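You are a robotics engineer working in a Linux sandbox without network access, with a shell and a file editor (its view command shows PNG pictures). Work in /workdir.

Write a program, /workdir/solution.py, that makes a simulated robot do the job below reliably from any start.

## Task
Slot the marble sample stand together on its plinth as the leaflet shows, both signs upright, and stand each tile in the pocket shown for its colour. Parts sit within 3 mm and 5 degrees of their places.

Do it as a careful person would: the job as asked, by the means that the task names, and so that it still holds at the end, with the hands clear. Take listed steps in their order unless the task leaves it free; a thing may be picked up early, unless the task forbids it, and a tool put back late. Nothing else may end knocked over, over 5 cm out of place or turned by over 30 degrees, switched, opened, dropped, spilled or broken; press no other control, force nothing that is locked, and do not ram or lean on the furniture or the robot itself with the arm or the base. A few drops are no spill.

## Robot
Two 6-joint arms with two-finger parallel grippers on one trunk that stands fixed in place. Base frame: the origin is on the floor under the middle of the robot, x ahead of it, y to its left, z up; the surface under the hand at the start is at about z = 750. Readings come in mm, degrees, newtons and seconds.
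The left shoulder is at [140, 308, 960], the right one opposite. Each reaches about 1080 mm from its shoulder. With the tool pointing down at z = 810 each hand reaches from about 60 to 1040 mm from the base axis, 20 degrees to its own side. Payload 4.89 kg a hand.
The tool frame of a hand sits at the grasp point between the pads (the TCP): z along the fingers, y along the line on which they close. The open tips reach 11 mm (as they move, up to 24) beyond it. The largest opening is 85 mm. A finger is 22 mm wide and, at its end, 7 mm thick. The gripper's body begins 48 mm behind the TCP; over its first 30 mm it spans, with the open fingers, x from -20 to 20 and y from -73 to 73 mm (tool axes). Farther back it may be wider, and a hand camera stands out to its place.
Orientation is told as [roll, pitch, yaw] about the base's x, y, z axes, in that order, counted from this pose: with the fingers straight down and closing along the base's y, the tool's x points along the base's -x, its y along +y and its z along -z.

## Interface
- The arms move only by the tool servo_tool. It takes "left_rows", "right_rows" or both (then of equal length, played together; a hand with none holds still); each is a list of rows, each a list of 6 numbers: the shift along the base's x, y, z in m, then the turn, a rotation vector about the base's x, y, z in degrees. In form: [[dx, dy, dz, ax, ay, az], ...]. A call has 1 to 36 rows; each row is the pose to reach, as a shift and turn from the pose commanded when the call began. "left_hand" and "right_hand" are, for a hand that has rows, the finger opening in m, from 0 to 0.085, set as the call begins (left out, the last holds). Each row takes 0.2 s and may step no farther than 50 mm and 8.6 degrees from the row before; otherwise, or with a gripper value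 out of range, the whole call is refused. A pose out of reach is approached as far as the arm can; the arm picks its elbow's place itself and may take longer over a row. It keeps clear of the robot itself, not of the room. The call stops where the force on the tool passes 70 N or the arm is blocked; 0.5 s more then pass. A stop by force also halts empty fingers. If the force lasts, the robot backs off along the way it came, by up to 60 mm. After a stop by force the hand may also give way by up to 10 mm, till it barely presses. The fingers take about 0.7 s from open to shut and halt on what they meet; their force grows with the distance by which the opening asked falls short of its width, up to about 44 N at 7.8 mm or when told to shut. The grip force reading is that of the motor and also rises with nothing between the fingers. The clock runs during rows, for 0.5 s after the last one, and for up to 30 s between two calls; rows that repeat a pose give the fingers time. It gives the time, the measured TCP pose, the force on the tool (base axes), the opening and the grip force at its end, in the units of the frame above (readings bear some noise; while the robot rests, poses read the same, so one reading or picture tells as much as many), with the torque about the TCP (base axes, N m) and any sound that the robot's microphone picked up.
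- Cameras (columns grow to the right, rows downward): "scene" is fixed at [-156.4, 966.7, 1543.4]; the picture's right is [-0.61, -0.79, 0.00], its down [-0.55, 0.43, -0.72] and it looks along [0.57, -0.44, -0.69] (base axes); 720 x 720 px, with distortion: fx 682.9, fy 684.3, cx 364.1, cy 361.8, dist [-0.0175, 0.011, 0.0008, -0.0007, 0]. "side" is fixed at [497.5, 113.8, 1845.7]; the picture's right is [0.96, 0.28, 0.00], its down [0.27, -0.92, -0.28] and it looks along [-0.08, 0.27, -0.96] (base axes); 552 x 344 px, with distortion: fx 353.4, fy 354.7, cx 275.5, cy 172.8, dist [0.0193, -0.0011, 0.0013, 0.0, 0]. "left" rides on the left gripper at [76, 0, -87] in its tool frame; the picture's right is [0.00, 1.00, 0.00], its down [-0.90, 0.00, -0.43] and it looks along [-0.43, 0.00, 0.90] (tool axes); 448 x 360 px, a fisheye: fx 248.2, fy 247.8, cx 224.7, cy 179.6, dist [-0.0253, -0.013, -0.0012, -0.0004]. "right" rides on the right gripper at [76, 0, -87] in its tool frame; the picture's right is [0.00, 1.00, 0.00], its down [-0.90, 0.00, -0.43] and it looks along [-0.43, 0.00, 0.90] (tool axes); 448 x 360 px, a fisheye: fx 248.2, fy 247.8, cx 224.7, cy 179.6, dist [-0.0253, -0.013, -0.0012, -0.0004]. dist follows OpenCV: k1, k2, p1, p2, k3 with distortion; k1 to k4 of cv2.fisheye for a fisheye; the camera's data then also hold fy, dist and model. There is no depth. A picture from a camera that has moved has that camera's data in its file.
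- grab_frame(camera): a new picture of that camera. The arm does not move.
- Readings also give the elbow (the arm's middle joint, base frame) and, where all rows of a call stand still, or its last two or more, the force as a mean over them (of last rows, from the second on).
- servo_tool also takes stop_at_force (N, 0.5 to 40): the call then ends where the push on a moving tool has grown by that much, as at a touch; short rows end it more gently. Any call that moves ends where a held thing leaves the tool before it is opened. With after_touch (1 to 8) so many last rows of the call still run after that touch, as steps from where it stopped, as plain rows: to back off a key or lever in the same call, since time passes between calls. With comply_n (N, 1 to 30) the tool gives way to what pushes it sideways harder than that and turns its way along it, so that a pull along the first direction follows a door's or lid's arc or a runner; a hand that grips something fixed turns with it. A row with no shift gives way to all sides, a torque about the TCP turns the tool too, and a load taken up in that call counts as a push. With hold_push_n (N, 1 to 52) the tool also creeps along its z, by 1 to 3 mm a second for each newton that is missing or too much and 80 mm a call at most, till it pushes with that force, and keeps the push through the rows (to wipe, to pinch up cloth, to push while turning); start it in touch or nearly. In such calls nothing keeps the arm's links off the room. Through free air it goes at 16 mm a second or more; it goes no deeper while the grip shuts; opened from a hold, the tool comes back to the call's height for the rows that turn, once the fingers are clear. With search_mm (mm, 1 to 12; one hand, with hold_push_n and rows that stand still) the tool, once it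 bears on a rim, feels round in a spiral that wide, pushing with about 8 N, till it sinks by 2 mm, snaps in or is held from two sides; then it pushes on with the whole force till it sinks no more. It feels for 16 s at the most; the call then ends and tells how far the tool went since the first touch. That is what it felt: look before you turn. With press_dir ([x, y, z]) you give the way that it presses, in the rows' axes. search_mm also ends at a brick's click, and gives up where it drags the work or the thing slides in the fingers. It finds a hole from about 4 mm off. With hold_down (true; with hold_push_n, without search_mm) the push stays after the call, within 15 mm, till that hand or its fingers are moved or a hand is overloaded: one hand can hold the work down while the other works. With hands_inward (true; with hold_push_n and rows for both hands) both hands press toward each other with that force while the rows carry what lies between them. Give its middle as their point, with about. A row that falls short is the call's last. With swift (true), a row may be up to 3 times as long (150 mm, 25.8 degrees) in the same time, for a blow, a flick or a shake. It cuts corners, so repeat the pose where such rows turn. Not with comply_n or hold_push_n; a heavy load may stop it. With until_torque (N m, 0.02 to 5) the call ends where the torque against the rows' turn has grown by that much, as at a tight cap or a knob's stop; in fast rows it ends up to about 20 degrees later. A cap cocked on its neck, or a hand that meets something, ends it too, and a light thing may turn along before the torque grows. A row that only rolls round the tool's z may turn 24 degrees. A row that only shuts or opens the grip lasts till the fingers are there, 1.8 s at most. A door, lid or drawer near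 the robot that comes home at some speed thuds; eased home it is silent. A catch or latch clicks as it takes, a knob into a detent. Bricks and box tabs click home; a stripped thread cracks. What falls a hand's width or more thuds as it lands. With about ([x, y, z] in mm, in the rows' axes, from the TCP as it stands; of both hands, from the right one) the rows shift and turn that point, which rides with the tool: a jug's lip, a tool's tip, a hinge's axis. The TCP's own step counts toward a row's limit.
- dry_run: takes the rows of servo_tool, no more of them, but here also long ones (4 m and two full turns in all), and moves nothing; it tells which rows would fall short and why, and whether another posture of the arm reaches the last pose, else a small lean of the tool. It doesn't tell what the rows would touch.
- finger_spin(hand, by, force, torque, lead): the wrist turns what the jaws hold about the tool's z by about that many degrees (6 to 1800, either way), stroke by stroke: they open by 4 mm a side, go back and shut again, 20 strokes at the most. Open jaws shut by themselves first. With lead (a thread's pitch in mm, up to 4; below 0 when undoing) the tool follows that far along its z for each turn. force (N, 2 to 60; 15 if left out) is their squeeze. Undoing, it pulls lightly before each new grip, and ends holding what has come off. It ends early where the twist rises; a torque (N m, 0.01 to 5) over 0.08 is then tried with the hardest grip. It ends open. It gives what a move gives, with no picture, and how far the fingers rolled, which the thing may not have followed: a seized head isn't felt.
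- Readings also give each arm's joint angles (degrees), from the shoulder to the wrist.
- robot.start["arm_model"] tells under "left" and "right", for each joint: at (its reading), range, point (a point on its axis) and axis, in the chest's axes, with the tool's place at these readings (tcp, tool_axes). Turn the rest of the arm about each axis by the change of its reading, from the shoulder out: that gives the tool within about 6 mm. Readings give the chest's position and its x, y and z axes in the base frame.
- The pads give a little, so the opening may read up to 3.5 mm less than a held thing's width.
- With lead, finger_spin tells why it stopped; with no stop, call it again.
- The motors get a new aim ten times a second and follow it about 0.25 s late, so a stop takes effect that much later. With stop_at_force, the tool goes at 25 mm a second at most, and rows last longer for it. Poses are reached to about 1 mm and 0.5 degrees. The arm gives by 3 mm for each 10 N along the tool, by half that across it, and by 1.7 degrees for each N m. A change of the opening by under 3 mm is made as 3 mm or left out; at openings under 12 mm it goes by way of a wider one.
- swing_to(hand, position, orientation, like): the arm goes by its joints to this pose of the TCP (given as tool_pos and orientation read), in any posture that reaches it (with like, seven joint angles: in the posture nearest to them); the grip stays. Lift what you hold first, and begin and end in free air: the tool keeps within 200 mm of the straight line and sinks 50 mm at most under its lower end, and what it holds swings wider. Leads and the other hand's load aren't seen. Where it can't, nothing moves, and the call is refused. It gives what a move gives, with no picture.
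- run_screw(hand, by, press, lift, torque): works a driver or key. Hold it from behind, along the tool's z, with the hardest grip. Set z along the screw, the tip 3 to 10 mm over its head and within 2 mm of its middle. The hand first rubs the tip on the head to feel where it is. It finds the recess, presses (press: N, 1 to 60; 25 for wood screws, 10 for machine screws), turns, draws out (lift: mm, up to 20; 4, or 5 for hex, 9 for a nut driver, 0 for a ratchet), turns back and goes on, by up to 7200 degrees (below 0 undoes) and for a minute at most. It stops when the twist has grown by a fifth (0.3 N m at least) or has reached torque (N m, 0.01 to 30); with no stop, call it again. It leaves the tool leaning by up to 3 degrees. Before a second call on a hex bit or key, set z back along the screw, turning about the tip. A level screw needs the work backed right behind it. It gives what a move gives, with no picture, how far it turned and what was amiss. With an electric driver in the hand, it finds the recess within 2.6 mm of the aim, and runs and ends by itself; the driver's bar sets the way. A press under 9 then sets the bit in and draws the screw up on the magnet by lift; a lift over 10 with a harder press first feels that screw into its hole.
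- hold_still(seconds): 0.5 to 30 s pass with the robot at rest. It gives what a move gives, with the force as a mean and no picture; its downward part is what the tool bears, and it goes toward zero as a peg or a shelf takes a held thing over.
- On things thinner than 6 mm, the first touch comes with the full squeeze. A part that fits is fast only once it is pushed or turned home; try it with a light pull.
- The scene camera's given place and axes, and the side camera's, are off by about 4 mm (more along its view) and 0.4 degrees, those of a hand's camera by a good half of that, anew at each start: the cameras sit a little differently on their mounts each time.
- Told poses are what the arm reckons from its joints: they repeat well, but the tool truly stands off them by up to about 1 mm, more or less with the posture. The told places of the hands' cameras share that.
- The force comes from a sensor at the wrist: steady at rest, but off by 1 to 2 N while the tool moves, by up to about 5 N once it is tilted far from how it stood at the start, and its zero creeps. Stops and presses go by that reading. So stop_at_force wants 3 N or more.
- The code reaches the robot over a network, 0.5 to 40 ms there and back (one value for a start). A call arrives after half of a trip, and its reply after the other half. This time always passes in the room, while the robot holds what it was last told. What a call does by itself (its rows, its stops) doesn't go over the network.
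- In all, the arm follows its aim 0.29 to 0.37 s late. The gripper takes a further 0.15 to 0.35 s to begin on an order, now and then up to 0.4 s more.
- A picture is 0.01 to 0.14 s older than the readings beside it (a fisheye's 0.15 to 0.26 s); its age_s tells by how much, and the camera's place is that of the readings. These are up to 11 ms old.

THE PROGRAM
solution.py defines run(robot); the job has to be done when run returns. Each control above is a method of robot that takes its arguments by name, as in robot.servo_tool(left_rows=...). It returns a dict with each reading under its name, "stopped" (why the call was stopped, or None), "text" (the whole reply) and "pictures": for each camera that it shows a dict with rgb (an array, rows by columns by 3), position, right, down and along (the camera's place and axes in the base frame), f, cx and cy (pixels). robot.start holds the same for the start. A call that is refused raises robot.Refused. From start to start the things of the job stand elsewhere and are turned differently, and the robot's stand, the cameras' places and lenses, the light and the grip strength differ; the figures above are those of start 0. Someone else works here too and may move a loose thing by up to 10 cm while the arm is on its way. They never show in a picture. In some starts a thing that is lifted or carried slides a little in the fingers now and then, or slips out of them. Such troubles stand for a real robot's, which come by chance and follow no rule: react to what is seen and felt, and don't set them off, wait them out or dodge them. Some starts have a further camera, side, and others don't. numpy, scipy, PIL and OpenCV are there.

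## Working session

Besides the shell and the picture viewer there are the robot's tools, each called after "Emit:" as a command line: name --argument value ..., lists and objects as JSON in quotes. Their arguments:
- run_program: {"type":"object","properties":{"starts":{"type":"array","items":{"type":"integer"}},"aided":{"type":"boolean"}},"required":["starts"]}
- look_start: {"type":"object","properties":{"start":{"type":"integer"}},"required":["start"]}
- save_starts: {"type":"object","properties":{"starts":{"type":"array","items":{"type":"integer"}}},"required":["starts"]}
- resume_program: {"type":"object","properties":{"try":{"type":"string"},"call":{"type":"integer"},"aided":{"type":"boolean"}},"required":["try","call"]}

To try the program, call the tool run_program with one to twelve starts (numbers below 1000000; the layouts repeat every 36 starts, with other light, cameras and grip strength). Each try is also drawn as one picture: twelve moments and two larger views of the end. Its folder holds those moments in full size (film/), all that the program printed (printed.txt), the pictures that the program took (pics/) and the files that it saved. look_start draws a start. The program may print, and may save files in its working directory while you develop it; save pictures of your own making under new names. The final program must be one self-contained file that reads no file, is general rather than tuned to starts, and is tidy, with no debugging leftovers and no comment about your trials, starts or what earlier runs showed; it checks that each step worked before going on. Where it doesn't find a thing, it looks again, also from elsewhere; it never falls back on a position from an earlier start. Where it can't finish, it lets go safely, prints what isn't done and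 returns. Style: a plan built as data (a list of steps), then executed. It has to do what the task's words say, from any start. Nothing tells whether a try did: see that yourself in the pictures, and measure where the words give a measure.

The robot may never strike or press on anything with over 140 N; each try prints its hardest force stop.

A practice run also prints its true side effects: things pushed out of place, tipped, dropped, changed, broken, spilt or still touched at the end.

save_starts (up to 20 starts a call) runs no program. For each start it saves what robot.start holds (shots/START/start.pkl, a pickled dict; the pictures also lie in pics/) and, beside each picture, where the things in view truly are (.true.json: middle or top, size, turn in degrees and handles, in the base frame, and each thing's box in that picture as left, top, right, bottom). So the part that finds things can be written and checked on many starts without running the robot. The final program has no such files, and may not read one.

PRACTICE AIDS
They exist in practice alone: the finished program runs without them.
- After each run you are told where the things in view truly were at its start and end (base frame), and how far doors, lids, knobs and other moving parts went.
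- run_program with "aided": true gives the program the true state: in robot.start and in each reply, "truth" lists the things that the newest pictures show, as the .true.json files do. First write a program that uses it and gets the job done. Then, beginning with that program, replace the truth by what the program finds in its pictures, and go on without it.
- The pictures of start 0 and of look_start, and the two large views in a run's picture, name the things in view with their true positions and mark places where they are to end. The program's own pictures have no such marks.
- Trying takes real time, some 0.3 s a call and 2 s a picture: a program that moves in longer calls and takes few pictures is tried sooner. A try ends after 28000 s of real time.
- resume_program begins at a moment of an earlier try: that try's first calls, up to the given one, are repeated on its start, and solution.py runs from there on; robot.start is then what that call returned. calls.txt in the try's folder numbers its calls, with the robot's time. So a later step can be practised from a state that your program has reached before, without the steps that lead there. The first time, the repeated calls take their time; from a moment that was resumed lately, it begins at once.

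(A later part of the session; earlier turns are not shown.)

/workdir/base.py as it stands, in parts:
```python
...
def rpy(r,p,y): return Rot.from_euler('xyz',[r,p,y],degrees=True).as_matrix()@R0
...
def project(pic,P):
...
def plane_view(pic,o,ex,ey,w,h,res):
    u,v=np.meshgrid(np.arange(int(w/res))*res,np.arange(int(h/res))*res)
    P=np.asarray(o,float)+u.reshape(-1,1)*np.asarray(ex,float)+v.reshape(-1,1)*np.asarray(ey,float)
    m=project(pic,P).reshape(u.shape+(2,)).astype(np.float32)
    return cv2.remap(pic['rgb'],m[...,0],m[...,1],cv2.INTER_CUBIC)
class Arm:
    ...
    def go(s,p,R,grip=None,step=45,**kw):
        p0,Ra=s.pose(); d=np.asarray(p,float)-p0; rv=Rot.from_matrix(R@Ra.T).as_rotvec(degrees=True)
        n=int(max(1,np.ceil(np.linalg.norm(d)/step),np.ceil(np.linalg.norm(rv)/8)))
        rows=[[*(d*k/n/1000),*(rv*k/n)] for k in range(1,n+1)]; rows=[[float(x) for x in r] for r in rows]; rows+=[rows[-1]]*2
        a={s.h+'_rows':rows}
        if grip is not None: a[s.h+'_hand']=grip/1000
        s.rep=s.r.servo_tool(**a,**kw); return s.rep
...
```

```bash
cd /workdir && ls runs/003_start17 && head -30 runs/003_start17/printed.txt && head -5 runs/003_start17/calls.txt | cut -c1-300; cat > show.py <<'E'
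import pickle,sys,cv2,numpy as np
def sheet(ims,cols,path,scale=1,labels=None):
    ims=[cv2.resize(i,None,fx=scale,fy=scale,interpolation=cv2.INTER_CUBIC) if scale!=1 else i.copy() for i in ims]
    h=max(i.shape[0] for i in ims); w=max(i.shape[1] for i in ims)
    S=np.zeros((h*((len(ims)+cols-1)//cols),w*cols,3),np.uint8)
    for k,i in enumerate(ims):
        i=np.ascontiguousarray(i if i.ndim==3 else np.dstack([i]*3))
        if labels: cv2.putText(i,str(labels[k]),(4,14),0,0.5,(255,255,0),1)
        S[h*(k//cols):h*(k//cols)+i.shape[0],w*(k%cols):w*(k%cols)+i.shape[1]]=i
    cv2.imwrite(path,S[...,::-1])
E
python3 -c "
from base import *; from show import *
P=pickle.load(open('runs/003_start17/ex1.pkl','rb'))
ex=np.array([0.018,-1,0]); up=np.array([.5,0.009,.866])
o=np.array([674.5,688.3,750])+up*310-ex*10
acc=0;W=0
for p in P[:12]:
    im=plane_view(p,o,ex,-up,430,320,0.3).astype(float)
    u,v=np.meshgrid(np.arange(im.shape[1])*.3,np.arange(im.shape[0])*.3)
    Q=o+u.reshape(-1,1)*ex-v.reshape(-1,1)*up; m=project(p,Q).reshape(u.shape+(2,))
    w=np.exp(-(((m[...,0]-224)/30)**2+((m[...,1]-150)/25)**2))+1e-200
    acc=acc+im*w[...,None]; W=W+w
cv2.imwrite('v/a.png',np.clip(acc/W[...,None]*1.2,0,255)[...,::-1])
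"
```

```text
calls.txt
ex1.pkl
film
film.png
pics
printed.txt
solution.py
time: 1.9
left_tool_pos: [377.8, 460.5, 1010.1]
left_orientation: [0.0, 0.0, 0.0]
left_contact_force: [0.1, 0.0, -0.3]
left_mean force: [0.18, 0.16, -0.26]
left_moment: [-0.01, 0.04, -0.03]
left_grip_width: 85.1
left_gripper_force: 0.0
left_joint angles: [-32.0, -26.7, 0.0, 129.6, 102.9, 90.0, -32.0]
left_elbow: [-97.8, 313.0, 1340.1]
right_tool_pos: [449.6, -99.8, 1050.6]
right_orientation: [0.1, 0.0, 0.1]
right_contact_force: [-0.1, 0.3, -0.5]
right_mean force: [-0.2, -0.46, -0.4]
right_moment: [-0.04, -0.01, 0.01]
right_grip_width: 85.1
right_gripper_force: 0.0
right_joint angles: [24.0, 0.7, 0.0, 103.0, 103.7, 89.9, 23.9]
right_elbow: [62.0, -412.1, 1385.2]
right joints allow a turn about the tool's z of: [150.0, -200.0]
chest position: [0.1, -0.0, 959.9]
chest axes: [[1.0, -0.0001, 0.0], [0.0001, 1.0, 0.0001], [0.0, -0.0001, 1.0]]
dict_keys(['stopped', 'text', 'time', 'left_tool_pos', 'left_orientation', 'left_contact_force', 'left_mean force', 'left_moment', 'left_grip_width', 'left_gripper_force', 'left_joint angles', 'left_elbow', 'right_tool_pos', 'right_orientation', 'right_contact_force', 'right_mean force', 'right_moment', 'right_grip_width', 'right_gripper_force', 'right_joint angles', 'right_elbow', "right joints allow a turn about the tool's z of", 'chest position', 'chest axes', 'truth', 'pictures']) dict_keys([])
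leaf230_620 [774.8, 620.0, 994.9] [0.1, -34.6, -0.3] [-31.8, 24.3, 0.0, 97.0, 151.8, 72.5, -27.3] None 4.9
leaf230_530 [775.0, 530.1, 996.0] [-0.4, -34.4, 0.4] [-24.0, 21.9, 0.0, 100.8, 154.6, 76.6, -19.8] None 6.5
leaf230_440 [774.8, 439.9, 995.7] [0.4, -34.3, 0.0] [-15.2, 21.0, 0.0, 102.5, 157.0, 81.9, -12.6] None 8.2
leaf230_350 [774.8, 350.2, 994.8] [-0.1, -34.7, -0.2] [-6.5, 21.7, 0.0, 102.1, 158.3, 86.1, -5.5] None 9.6
leaf140_620 [729.9, 619.7, 917.7] [0.1, -34.3, 0.1] [-34.1, 26.0, 0.0, 108.4, 163.9, 71.7, -29.1] None 12.1
leaf140_530 [730.1, 529.6, 917.2] [0.0, -34.7, -0.2] [-26.0, 24.0, 0.0, 112.7, 168.5, 75.5, -22.0] None 13.5
leaf140_440 [729.5, 440.5, 918.2] [-0.1, -34.6, 0.3] [-16.8, 23.1, 0.0, 114.4, 171.0, 80.7, -13.6] None 15.0
1 1.9 s servo_tool
2 4.9 s servo_tool
3 4.9 s grab_frame
4 6.5 s servo_tool
5 6.5 s grab_frame
[ WARN:0@2.719] global loadsave.cpp:1063 imwrite_ Unsupported depth image for selected encoder is fallbacked to CV_8U.
```

View /workdir/v/a.png

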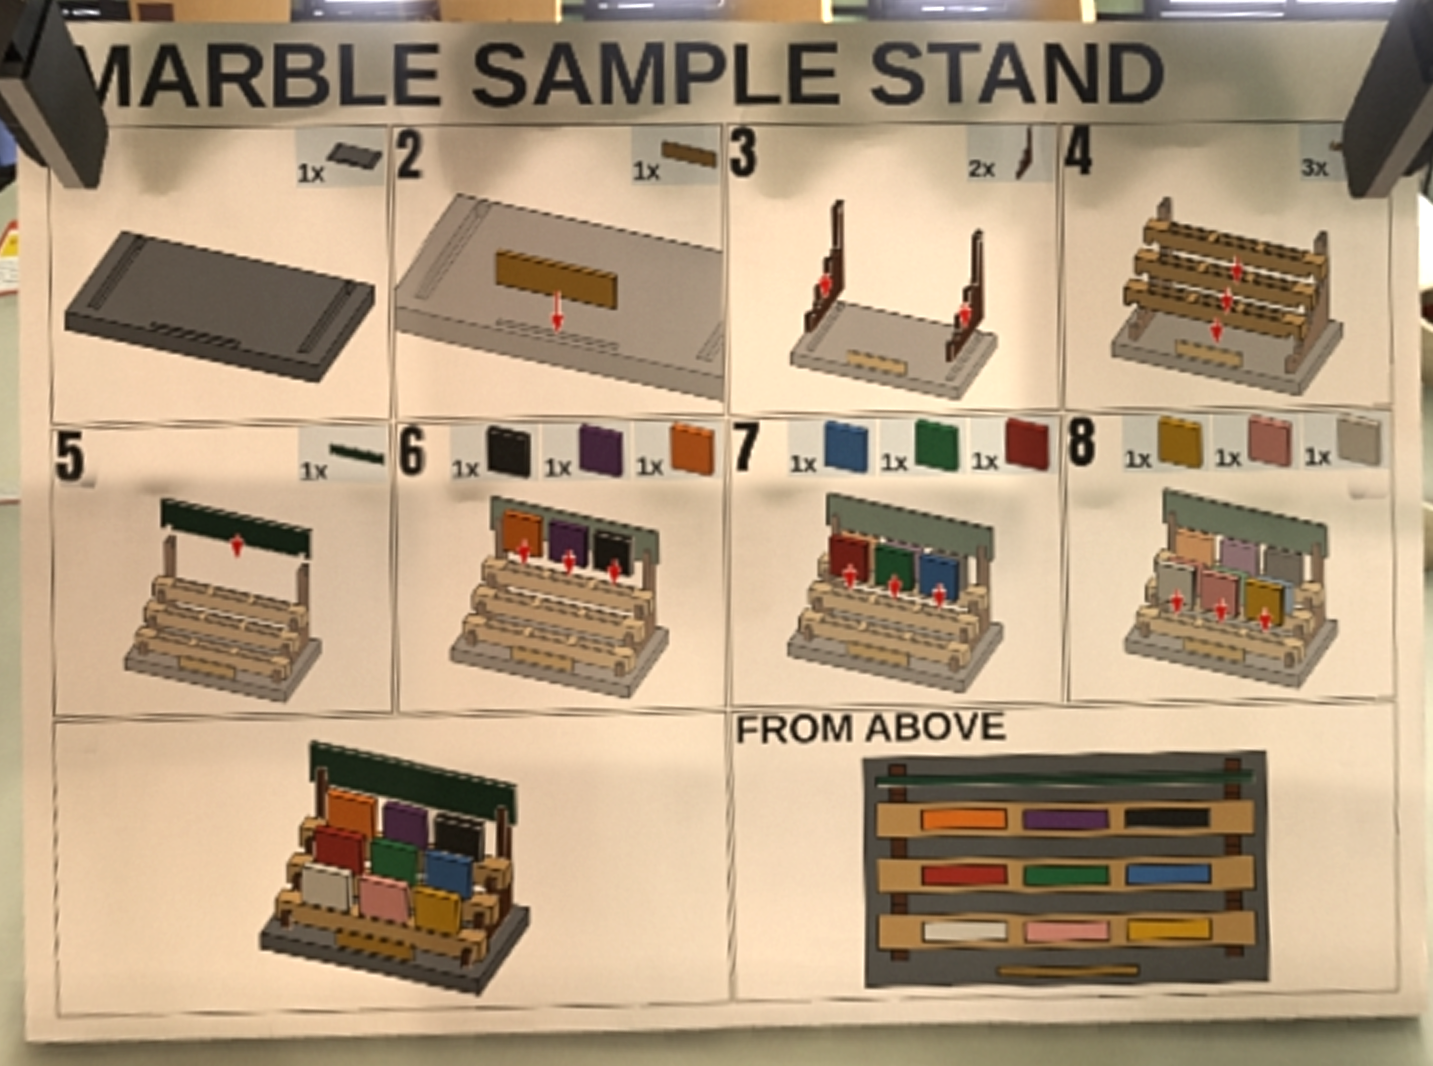

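```bash
cd /workdir && python3 -c "
from base import *; from show import *
P=pickle.load(open('runs/003_start17/ex1.pkl','rb'))
Q=P[12:19]; Q=[Q[i] for i in (0,1,3,4,5,6)]
sheet([p['rgb'] for p in Q],2,'v/a.png',1.6,[p['name'] for p in Q])
Q=P[19:]
sheet([p['rgb'] for p in Q],2,'v/b.png',1.6,[p['name'] for p in Q])
"
```

```text
(no output)
```

View /workdir/v/a.png

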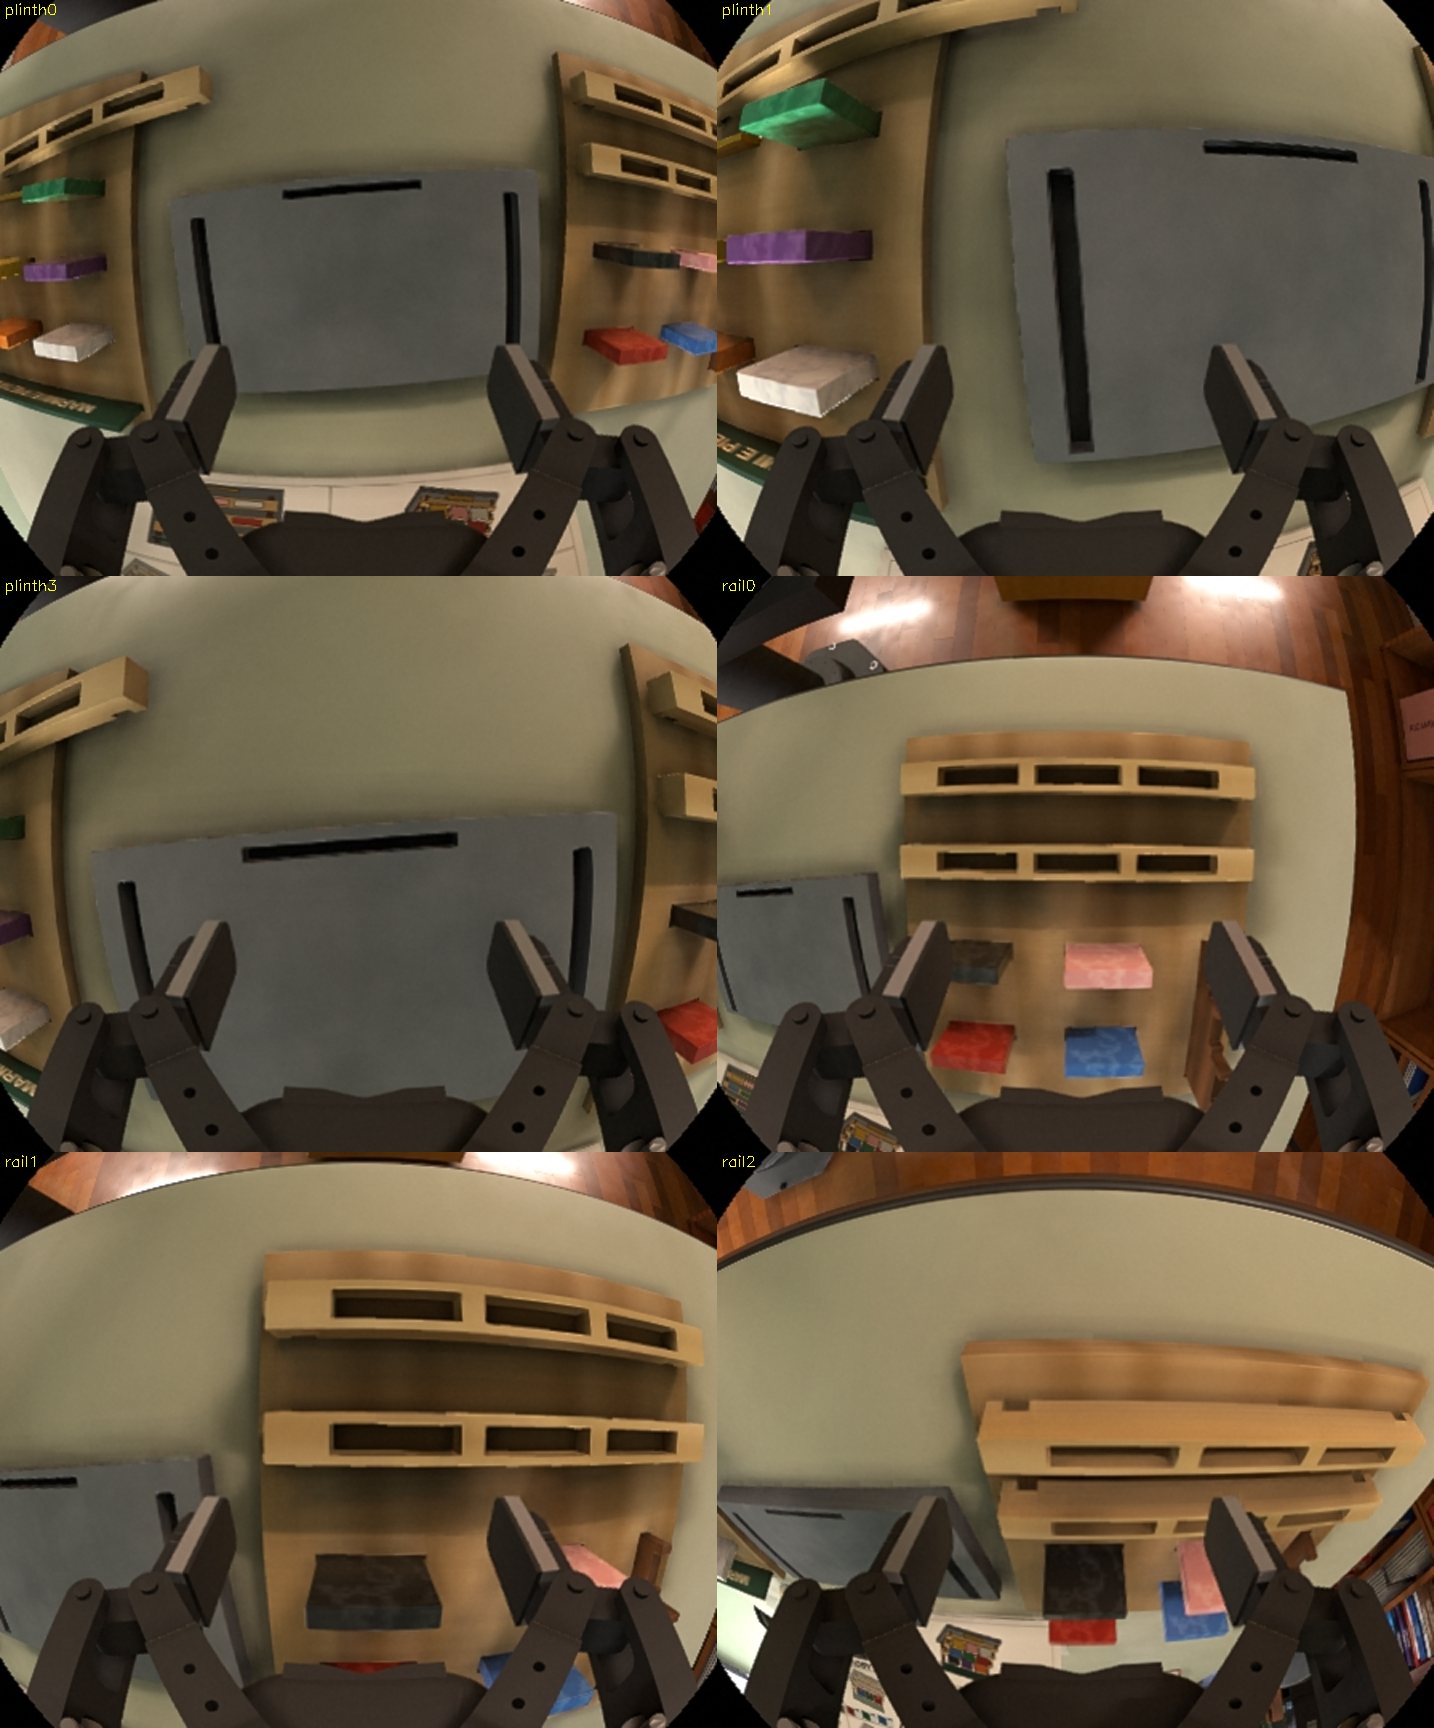

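View /workdir/v/b.png

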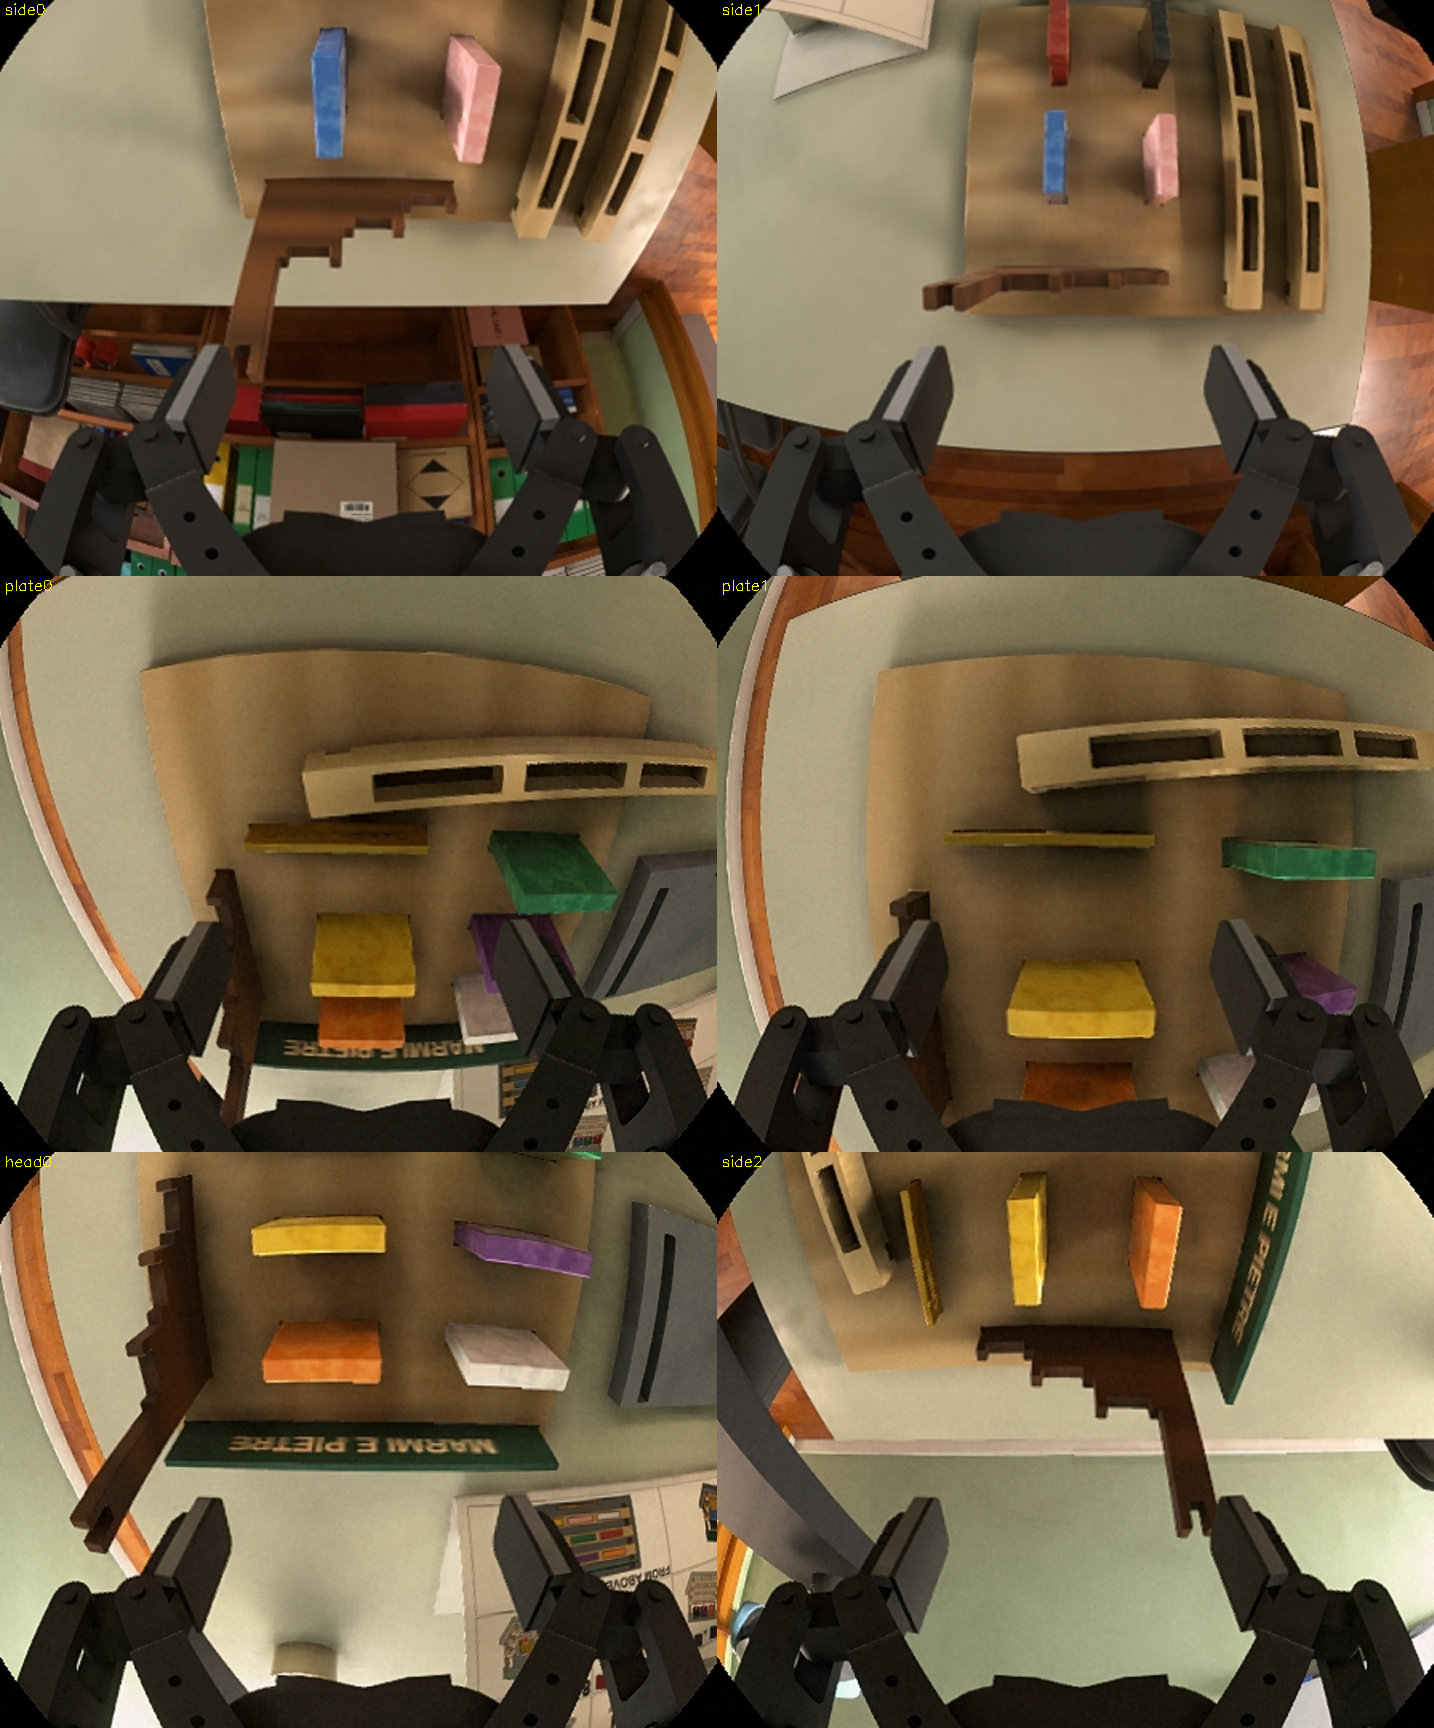

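```bash
cd /workdir && cat >> show.py <<'E'
def grid(im,x0,y0,res,step=10,flipy=False,gain=1.0):
    im=np.ascontiguousarray(np.clip(im*gain,0,255).astype(np.uint8)); h,w=im.shape[:2]
    for x in np.arange(np.ceil(x0/step)*step,x0+w*res,step):
        u=int(round((x-x0)/res)); cv2.putText(im,str(int(x)),(u-8,10),0,.33,(0,255,255),1)
        for v in range(0,h):
            y=y0+(-v if flipy else v)*res
            if abs(y/step-round(y/step))<res/step/2: cv2.circle(im,(u,v),1,(0,255,255),-1)
    for v in range(0,h):
        y=y0+(-v if flipy else v)*res
        if abs(y/step-round(y/step))<res/step/2: cv2.putText(im,str(int(round(y))),(0,v+4),0,.33,(0,255,255),1)
    return im
E
python3 -c "
from base import *; from show import *
P={p['name']:p for p in pickle.load(open('runs/003_start17/ex1.pkl','rb'))}
def ax(y): a=np.radians(y); return np.array([np.cos(a),np.sin(a),0]),np.array([-np.sin(a),np.cos(a),0])
Z=np.array([0,0,1.])
ex,ey=ax(-91); r=.22
a=grid(plane_view(P['side0'],np.array([538,888,754])+5*ex-75*ey+165*Z,ey,-Z,150,170,r),-75,165,r,flipy=True,gain=1.6)
b=grid(plane_view(P['side2'],np.array([509,99,754])-5*ex-75*ey+165*Z,ey,-Z,150,170,r),-75,165,r,flipy=True,gain=1.8)
c=grid(plane_view(P['rail2'],np.array([357,790,762])-11*ey-0*ex+35*Z,ex,-Z,135,45,.2),0,35,.2,flipy=True)
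d=grid(plane_view(P['rail1'],np.array([414,789,787])-0*ex+20*ey,ex,-ey,135,40,.2),0,20,.2,flipy=True)
e=grid(plane_view(P['plate0'],np.array([426,181,754])-2*ey-65*ex+35*Z,ex,-Z,135,45,.2),-65,35,.2,flipy=True,gain=1.6)
f=grid(plane_view(P['head0'],np.array([611,197,754])-3*ey-0*ex+55*Z,ex,-Z,135,55,.2),0,55,.2,flipy=True,gain=1.6)
sheet([a,b],2,'v/a.png'); sheet([c,d,e,f],2,'v/b.png')
A=cv2.imread('v/a.png');B=cv2.imread('v/b.png'); w=min(A.shape[1],B.shape[1]); cv2.imwrite('v/a.png',np.vstack([A[:,:w],B[:,:w]]))
"
```

```text
(no output)
```

View /workdir/v/a.png

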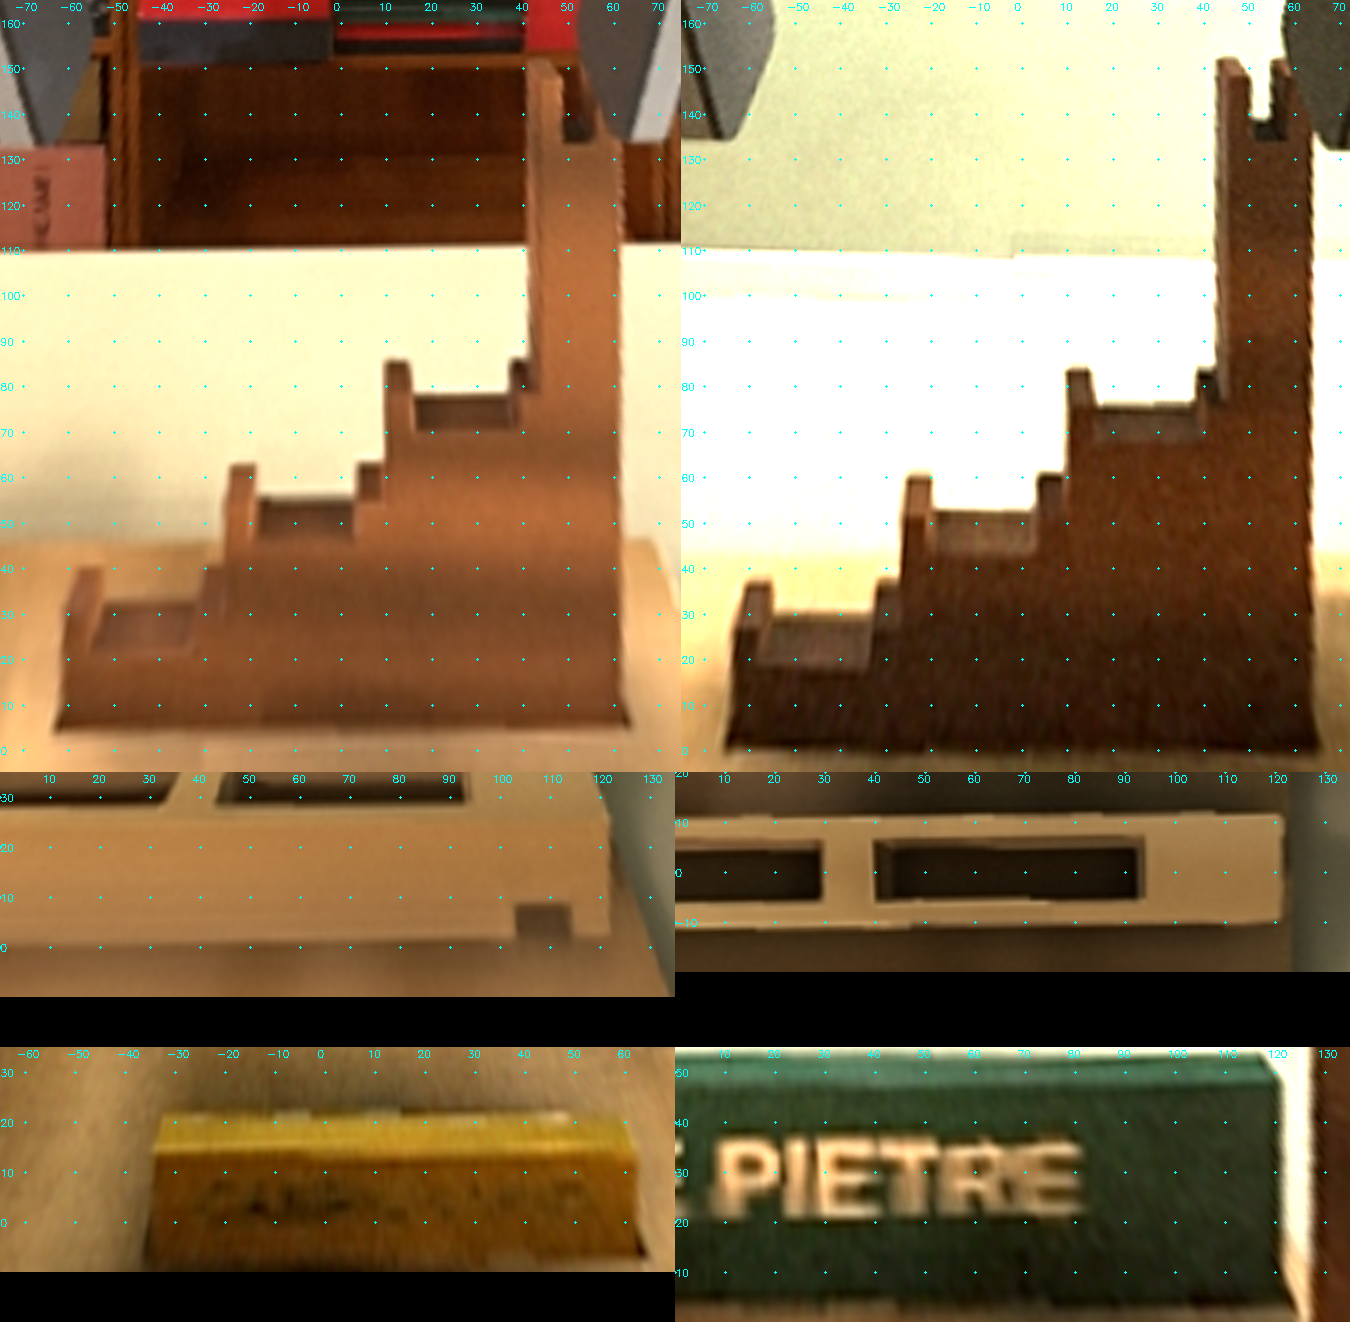

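```bash
mkdir -p /workdir/src && cd /workdir && cat > src/a_geom.py <<'E'
import itertools

import cv2
import numpy as np
from scipy.spatial.transform import Rotation

# ---------------------------------------------------------------- geometry (mm, degrees)

X, Y, Z = np.eye(3)


def unit(v):
    return v / (np.linalg.norm(v, axis=-1, keepdims=True) + 1e-12)


def turn(vector):
    """Rotation matrix of a rotation vector."""
    return cv2.Rodrigues(np.radians(np.asarray(vector, float)))[0]


def turn_of(matrix):
    """Rotation vector of a rotation matrix."""
    return Rotation.from_matrix(matrix[:3, :3]).as_rotvec(degrees=True)


def frame(position=(0, 0, 0), rotation=None):
    pose = np.eye(4)
    pose[:3, 3] = position
    if rotation is not None:
        pose[:3, :3] = rotation
    return pose


def inverse(pose):
    return frame(-pose[:3, :3].T @ pose[:3, 3], pose[:3, :3].T)


def apply(pose, points):
    return np.asarray(points, float) @ pose[:3, :3].T + pose[:3, 3]


def shifted(pose, shift):
    return frame(pose[:3, 3] + shift, pose[:3, :3])


def gap(a, b):
    """Distance and angle between two poses."""
    cosine = (np.trace(a[:3, :3].T @ b[:3, :3]) - 1) / 2
    return np.linalg.norm(a[:3, 3] - b[:3, 3]), np.degrees(np.arccos(np.clip(cosine, -1, 1)))


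def blend(a, b, share):
    return frame(a[:3, 3] + share * (b[:3, 3] - a[:3, 3]),
                 turn(share * turn_of(b[:3, :3] @ a[:3, :3].T)) @ a[:3, :3])


def box(size, centre=(0, 0, 0)):
    return np.array([np.subtract(centre, np.divide(size, 2)), np.add(centre, np.divide(size, 2))])


def span(x, y, z):
    return np.array([x, y, z], float).T


class Shape:
    """A solid made of boxes with box-shaped cuts, sampled along its edges and faces."""

    def __init__(self, solids, cuts=(), step=3.0):
        every = np.array([*solids, *cuts])
        self.bounds = np.array([np.min(solids, axis=(0, 1)), np.max(solids, axis=(0, 1))])
        self.centre = self.bounds.mean(axis=0)
        self.size = self.bounds[1] - self.bounds[0]
        self.corners = np.array(list(itertools.product(*self.bounds.T)))
        self.grid = [np.unique(np.clip(every[:, :, k], *self.bounds[:, k]).round(4)) for k in range(3)]
        middles = np.stack(np.meshgrid(*[(g[1:] + g[:-1]) / 2 for g in self.grid], indexing='ij'), axis=-1)
        inside = ((middles[..., None, :] > every[:, 0]) & (middles[..., None, :] < every[:, 1])).all(axis=-1)
        self.cells = inside[..., :len(solids)].any(axis=-1) & ~inside[..., len(solids):].any(axis=-1)
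        self.boxes = self._merge_cells()
        self.points, self.tangents, self.normals = self._sample_edges(step)
        self.skin, self.skin_normals = self._sample_faces(2 * step)

    def _merge_cells(self):
        left, boxes = self.cells.copy(), []
        while left.any():
            low = np.argwhere(left)[0]
            high = low + 1
            for k in np.argsort(self.size):
                while high[k] < left.shape[k] and self.cells[tuple(map(slice, low, high + np.eye(3, dtype=int)[k]))].all():
                    high[k] += 1
            left[tuple(map(slice, low, high))] = False
            boxes.append([[g[i] for g, i in zip(self.grid, end)] for end in (low, high)])
        return np.array(boxes)

    def _sample_edges(self, step):
        points, tangents, normals, axes = [], [], [], np.eye(3)
        for k in range(3):
            i, j = (k + 1) % 3, (k + 2) % 3
            cells = np.pad(self.cells.transpose(i, j, k), ((1, 1), (1, 1), (0, 0)))
            for a, b in np.ndindex(len(self.grid[i]), len(self.grid[j])):
                around = cells[a:a + 2, b:b + 2].reshape(4, -1)
                start = 0
                for filled, run in itertools.groupby(map(tuple, around.T)):
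                    end = start + len(list(run))
                    if sum(filled) == 1:
                        low, high = self.grid[k][start], self.grid[k][end]
                        count = max(1, round((high - low) / step))
                        corner = filled.index(True)
                        for along in low + (np.arange(count) + 0.5) * (high - low) / count:
                            points.append(self.grid[i][a] * axes[i] + self.grid[j][b] * axes[j] + along * axes[k])
                            tangents.append(axes[k])
                            normals.append([axes[i] * (1 - 2 * (corner // 2)), axes[j] * (1 - 2 * (corner % 2))])
                    start = end
        return np.array(points), np.array(tangents), np.array(normals)

    def _sample_faces(self, step):
        points, normals = [], []
        counts = np.maximum(1, np.round(self.size / step)).astype(int)
        lines = [low + (np.arange(n) + 0.5) * size / n for low, size, n in zip(self.bounds[0], self.size, counts)]
        for k, sign in itertools.product(range(3), (-1, 1)):
            sheet = np.stack(np.meshgrid(*lines[:k], self.grid[k], *lines[k + 1:]), axis=-1).reshape(-1, 3)
            normal = sign * np.eye(3)[k]
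            sheet = sheet[self.contains(sheet - 0.01 * normal) & ~self.contains(sheet + 0.01 * normal)]
            points.append(sheet)
            normals.append(np.tile(normal, (len(sheet), 1)))
        return np.vstack(points), np.vstack(normals)

    def contains(self, points):
        return ((points[:, None] >= self.boxes[:, 0]) & (points[:, None] <= self.boxes[:, 1])).all(axis=2).any(axis=1)

    def distance(self, points):
        """Signed distance of points from the solid."""
        out = np.maximum(self.boxes[:, 0] - points[:, None], points[:, None] - self.boxes[:, 1])
        return (np.linalg.norm(np.maximum(out, 0), axis=2) + np.minimum(out.max(axis=2), 0)).min(axis=1)

    def hides(self, eye, points):
        """Which of the points the solid hides from the eye."""
        def crossed(boxes, ends):
            scale = 1 / (ends - eye + 1e-9)[:, None]
            a, b = (boxes[:, 0] + 0.02 - eye) * scale, (boxes[:, 1] - 0.02 - eye) * scale
            enter, leave = np.minimum(a, b).max(axis=2), np.maximum(a, b).min(axis=2)
            return ((enter < leave) & (leave > 0) & (enter < 0.999)).any(axis=1)

        hidden = crossed(self.bounds[None], points)
        if len(self.boxes) > 1 and hidden.any():
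            hidden[hidden] = crossed(self.boxes, points[hidden])
        return hidden
E
cat > meas.py <<'E'
exec(open('/workdir/src/a_geom.py').read())
from base import project as bproj
from show import *
from scipy.optimize import least_squares
import pickle
def cam_of(p):
    u,_,vt=np.linalg.svd(np.array([p['right'],p['down'],p['along']]).T); return frame(p['position'],u@vt)
def proj(p,C,P):
    q=dict(p); q['position']=C[:3,3]; q['right'],q['down'],q['along']=C[:3,:3].T; return bproj(q,P)
def dT(x): return frame(x[:3],turn(x[3:]))
FING=Shape([span((-30,22),(38,80),(-100,14)),span((-30,22),(-80,-38),(-100,14)),span((-40,40),(-80,80),(-150,-47))])
def find(p,uv,n,R):
    k=np.arange(-R-1,R+1.01,.5); t=np.stack([-n[:,1],n[:,0]],1); img=p['f32']
    pr=0
    for s in (-1.2,0,1.2):
        m=(uv[:,None]+k[None,:,None]*n[:,None]+s*t[:,None]).astype(np.float32)
        pr=pr+cv2.remap(img,m[...,0],m[...,1],cv2.INTER_CUBIC)/3
    g=np.linalg.norm(pr[:,2:]-pr[:,:-2],axis=2); kk=k[1:-1]
    pk=(g[:,1:-1]>=g[:,2:])&(g[:,1:-1]>g[:,:-2]); sc=np.where(pk,g[:,1:-1]*np.exp(-(kk[1:-1]/R)**2),0)
    i=sc.argmax(1)+1; r=np.arange(len(i)); a,b,c=g[r,i-1],g[r,i],g[r,i+1]
    return kk[i]+.25*(a-c)/(a-2*b+c-1e-9), sc.max(1)
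def measure(build,dims,poses,free,views,fitdims,fitcam=True,radii=(6,4,3,2,2,1.5,1.5),corr=None,occ=(),minsep=2.2,verbose=True):
    """build(dims)->list of (solids,cuts) ; poses list; free: list of 6-sigmas"""
    dims=dict(dims); corr=corr if corr is not None else {'left':np.eye(4),'right':np.eye(4)}
    poses=[p.copy() for p in poses]
    for p in views: p['f32']=p['rgb'].astype(np.float32)
    d0=dict(dims); acc=np.zeros(6*len(poses)+12+len(fitdims))
    for it,R in enumerate(radii):
        spec=build(dims); shapes=[Shape(*s) for s in spec]
        dP=[np.zeros((len(s.points),3,len(fitdims))) for s in shapes]
        for j,name in enumerate(fitdims):
            for si,(s,s2) in enumerate(zip(spec,build({**dims,name:dims[name]+1e-2}))):
                A=np.array([*s[0],*s[1]]);B=np.array([*s2[0],*s2[1]])
                for k in range(3):
                    for a,b in zip(A[:,:,k].ravel(),B[:,:,k].ravel()):
                        if a!=b: dP[si][np.abs(shapes[si].points[:,k]-a)<2e-4,k,j]=(b-a)/1e-2
        J=[];r=[];W=[];dbg=[]
        for p in views:
            C=cam_of(p)@corr[p['hand']]; eye=C[:3,3]; dd=[]
            tool=frame(*p['tcp'])
            for si,(s,T) in enumerate(zip(shapes,poses)):
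                P=apply(T,s.points); vis=np.ones(len(P),bool)
                for s2,T2 in list(zip(shapes,poses))+[(FING,tool)]+list(occ):
                    I=inverse(T2); vis&=~s2.hides(apply(I,eye),apply(I,P))
                uv=proj(p,C,P); tt=proj(p,C,P+.5*s.tangents@T[:3,:3].T)-uv; t=unit(tt); n=np.stack([-t[:,1],t[:,0]],1)
                vis&=(uv[:,0]>8)&(uv[:,0]<440)&(uv[:,1]>8)&(uv[:,1]<352)&(np.hypot(uv[:,0]-224,uv[:,1]-180)<240)&(np.linalg.norm(tt,axis=1)>.15)
                i=np.where(vis)[0]
                if len(i)<3: continue
                D=uv[i][None]-uv[i][:,None]; dn=np.abs((D*n[i][:,None]).sum(2)); dt=np.abs((D*t[i][:,None]).sum(2))
                other=np.linalg.norm(np.cross(s.points[i][None]-s.points[i][:,None],s.tangents[i][:,None]),axis=2)>.1
                i=i[~(other&(dn<minsep)&(dt<3)&(np.abs(t[i]@t[i].T)>.8)).any(1)]
                if len(i)<3: continue
                off,st=find(p,uv[i],n[i],R); ok=st>7; i=i[ok]; off=off[ok]; st=st[ok]
                g=np.stack([((proj(p,C,P[i]+.1*a)-uv[i])*n[i]).sum(1)/.1 for a in np.eye(3)],1)
                j=np.zeros((len(i),len(acc))); gl=g@T[:3,:3]
                j[:,6*si:6*si+3]=gl; j[:,6*si+3:6*si+6]=np.radians(np.cross(s.points[i],gl))
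                o=6*len(poses)+6*(p['hand']=='right'); gc=g@C[:3,:3]
                j[:,o:o+3]=-gc; j[:,o+3:o+6]=-np.radians(np.cross(apply(inverse(C),P[i]),gc))
                j[:,6*len(poses)+12:]=np.einsum('nk,nkj->nj',gl,dP[si][i])
                J.append(j); r.append(off); W.append(np.minimum(st/25,1)); dd.append((uv[i],n[i],off))
            dbg.append(dd)
        J=np.vstack(J); r=np.concatenate(r); W=np.concatenate(W)
        sig=np.concatenate([np.ravel(free),([2,2,3,.3,.3,.3] if fitcam else [1e-4]*6)*2,[3 if it>1 else 1e-3]*len(fitdims)])
        x=np.zeros(len(acc))
        for _ in range(8):
            e=r-J@x; w=W/(1+(e/(R/4))**2)
            H=(J.T*w)@J+np.diag(1/sig**2); x=np.linalg.solve(H,(J.T*w)@r-acc/sig**2)
        acc+=x
        for si in range(len(poses)): poses[si]=poses[si]@dT(x[6*si:6*si+6])
        for k,h in enumerate(('left','right')): o=6*len(poses)+6*k; corr[h]=corr[h]@dT(x[o:o+6])
        for j,name in enumerate(fitdims): dims[name]+=x[6*len(poses)+12+j]
    sd=np.sqrt(np.diag(np.linalg.inv(H)))
    if verbose:
        print('n',len(r),'med',np.median(np.abs(e)).round(3))
        for T in poses: print('pose',T[:3,3].round(2),Rotation.from_matrix(T[:3,:3]).as_euler('xyz',degrees=True).round(2))
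        for h in corr: print(h,corr[h][:3,3].round(2),turn_of(corr[h]).round(2))
        print({n:(round(float(dims[n]),2),round(float(sd[6*len(poses)+12+j]),2)) for j,n in enumerate(fitdims)})
    return dims,poses,corr,dbg
def overlay(p,dd,sc=3):
    im=cv2.resize(p['rgb'],None,fx=sc,fy=sc,interpolation=cv2.INTER_CUBIC)
    for uv,n,off in dd:
        for a,b,c in zip(uv,n,off):
            q=(a+.5)*sc-.5; cv2.circle(im,tuple(np.round(q*16).astype(int)),14,(0,255,0) if abs(c)<.6 else (255,0,255),-1,cv2.LINE_AA,4)
    return im
E
cat base.py > solution.py && cat >> solution.py <<'E'
CAM=np.array([76.,0,-87]); AL=np.array([-.4312,0,.9023])
def aim(target,dist,yaw,pitch):
    R=rpy(0,pitch,yaw); c=np.asarray(target,float)-R@AL*dist
    return c-R@CAM,R
def run(robot):
    L=Arm(robot,'left'); Rr=Arm(robot,'right'); out=[]
    def snap(a,name):
        robot.hold_still(seconds=0.5)
        rep=robot.grab_frame(camera=a.h); p=rep['pictures'][a.h]; p['name']=name; p['hand']=a.h; p['tcp']=a.pose(); out.append(p)
        p['width']=a.rep[a.h+'_grip_width']
        print(name,a.rep[a.h+'_tool_pos'],a.rep[a.h+'_orientation'],a.rep[a.h+'_joint angles'],a.rep['stopped'],a.rep['time'],p['width'])
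    def view(a,t,dist,yaw,pitch,name,lift=0):
        p,R=aim(t,dist,yaw,pitch)
        if lift:
            p0,R0_=a.pose(); a.go([p0[0],p0[1],max(lift,p0[2])],R0_); a.go([p[0],p[1],max(lift,p[2])],R)
        a.go(p,R); snap(a,name)
    Rr.go([450,-200,1050],rpy(0,0,0))
    print(robot.grab_frame(camera='left').keys())
    for yaw in (0,60,120,60,0,-60,-120,-180):
        L.go([500,505,1000],rpy(0,0,yaw))
        view(L,[508,505,770],250,yaw,10,f'plinth{yaw}')
        if yaw in(0,-180,120,-60): view(L,[508,505,770],210,yaw,-10,f'plinthb{yaw}')
    L.go([500,505,1000],rpy(0,0,-90))
    view(L,[515,400,770],150,-90,25,'plinthc0')
    view(L,[515,420,770],150,-90,-10,'plinthc1')
    L.go([500,505,1000],rpy(0,0,0))
    view(L,[440,505,770],140,0,25,'plinthc2')
    view(L,[430,505,770],150,0,-15,'plinthc3')
    view(L,[357,790,787],200,0,25,'rail0',950)
    view(L,[357,790,780],200,0,-20,'rail1')
    view(L,[357,730,787],150,0,25,'rail2')
    view(L,[357,730,787],150,0,10,'rail3')
    view(L,[357,790,787],170,-90,10,'rail4',950)
    view(L,[357,850,787],170,-90,25,'rail5')
    view(L,[357,790,787],170,-180,0,'rail6',950)
    L.go([450,750,1000],rpy(0,0,-90))
    L.go([450,750,1000],rpy(0,0,0))
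    view(L,[520,888,850],240,90,-25,'side0',1000)
    view(L,[520,888,820],200,90,-35,'side1')
    view(L,[540,888,850],220,90,0,'side2')
    view(L,[540,888,850],220,45,-10,'side3')
    view(L,[540,888,850],220,0,-10,'side4',1000)
    view(L,[560,888,880],170,0,25,'side5')
    L.go([450,500,1000],rpy(0,0,0))
    view(L,[415,170,775],170,0,-10,'plate0',1000)
    view(L,[415,170,775],170,0,25,'plate1')
    view(L,[415,170,775],200,-60,10,'plate2',950)
    view(L,[415,170,775],200,-120,10,'plate3',950)
    L.go([500,505,1000],rpy(0,0,0))
    for w in (60,40,20,10,0):
        L.go([450,505,950],rpy(0,0,0),grip=w); robot.hold_still(seconds=1); L.rep=robot.hold_still(seconds=.5); snap(L,f'grip{w}')
    pickle.dump(out,open('ex2.pkl','wb'))
E
```

```text
(no output)
```

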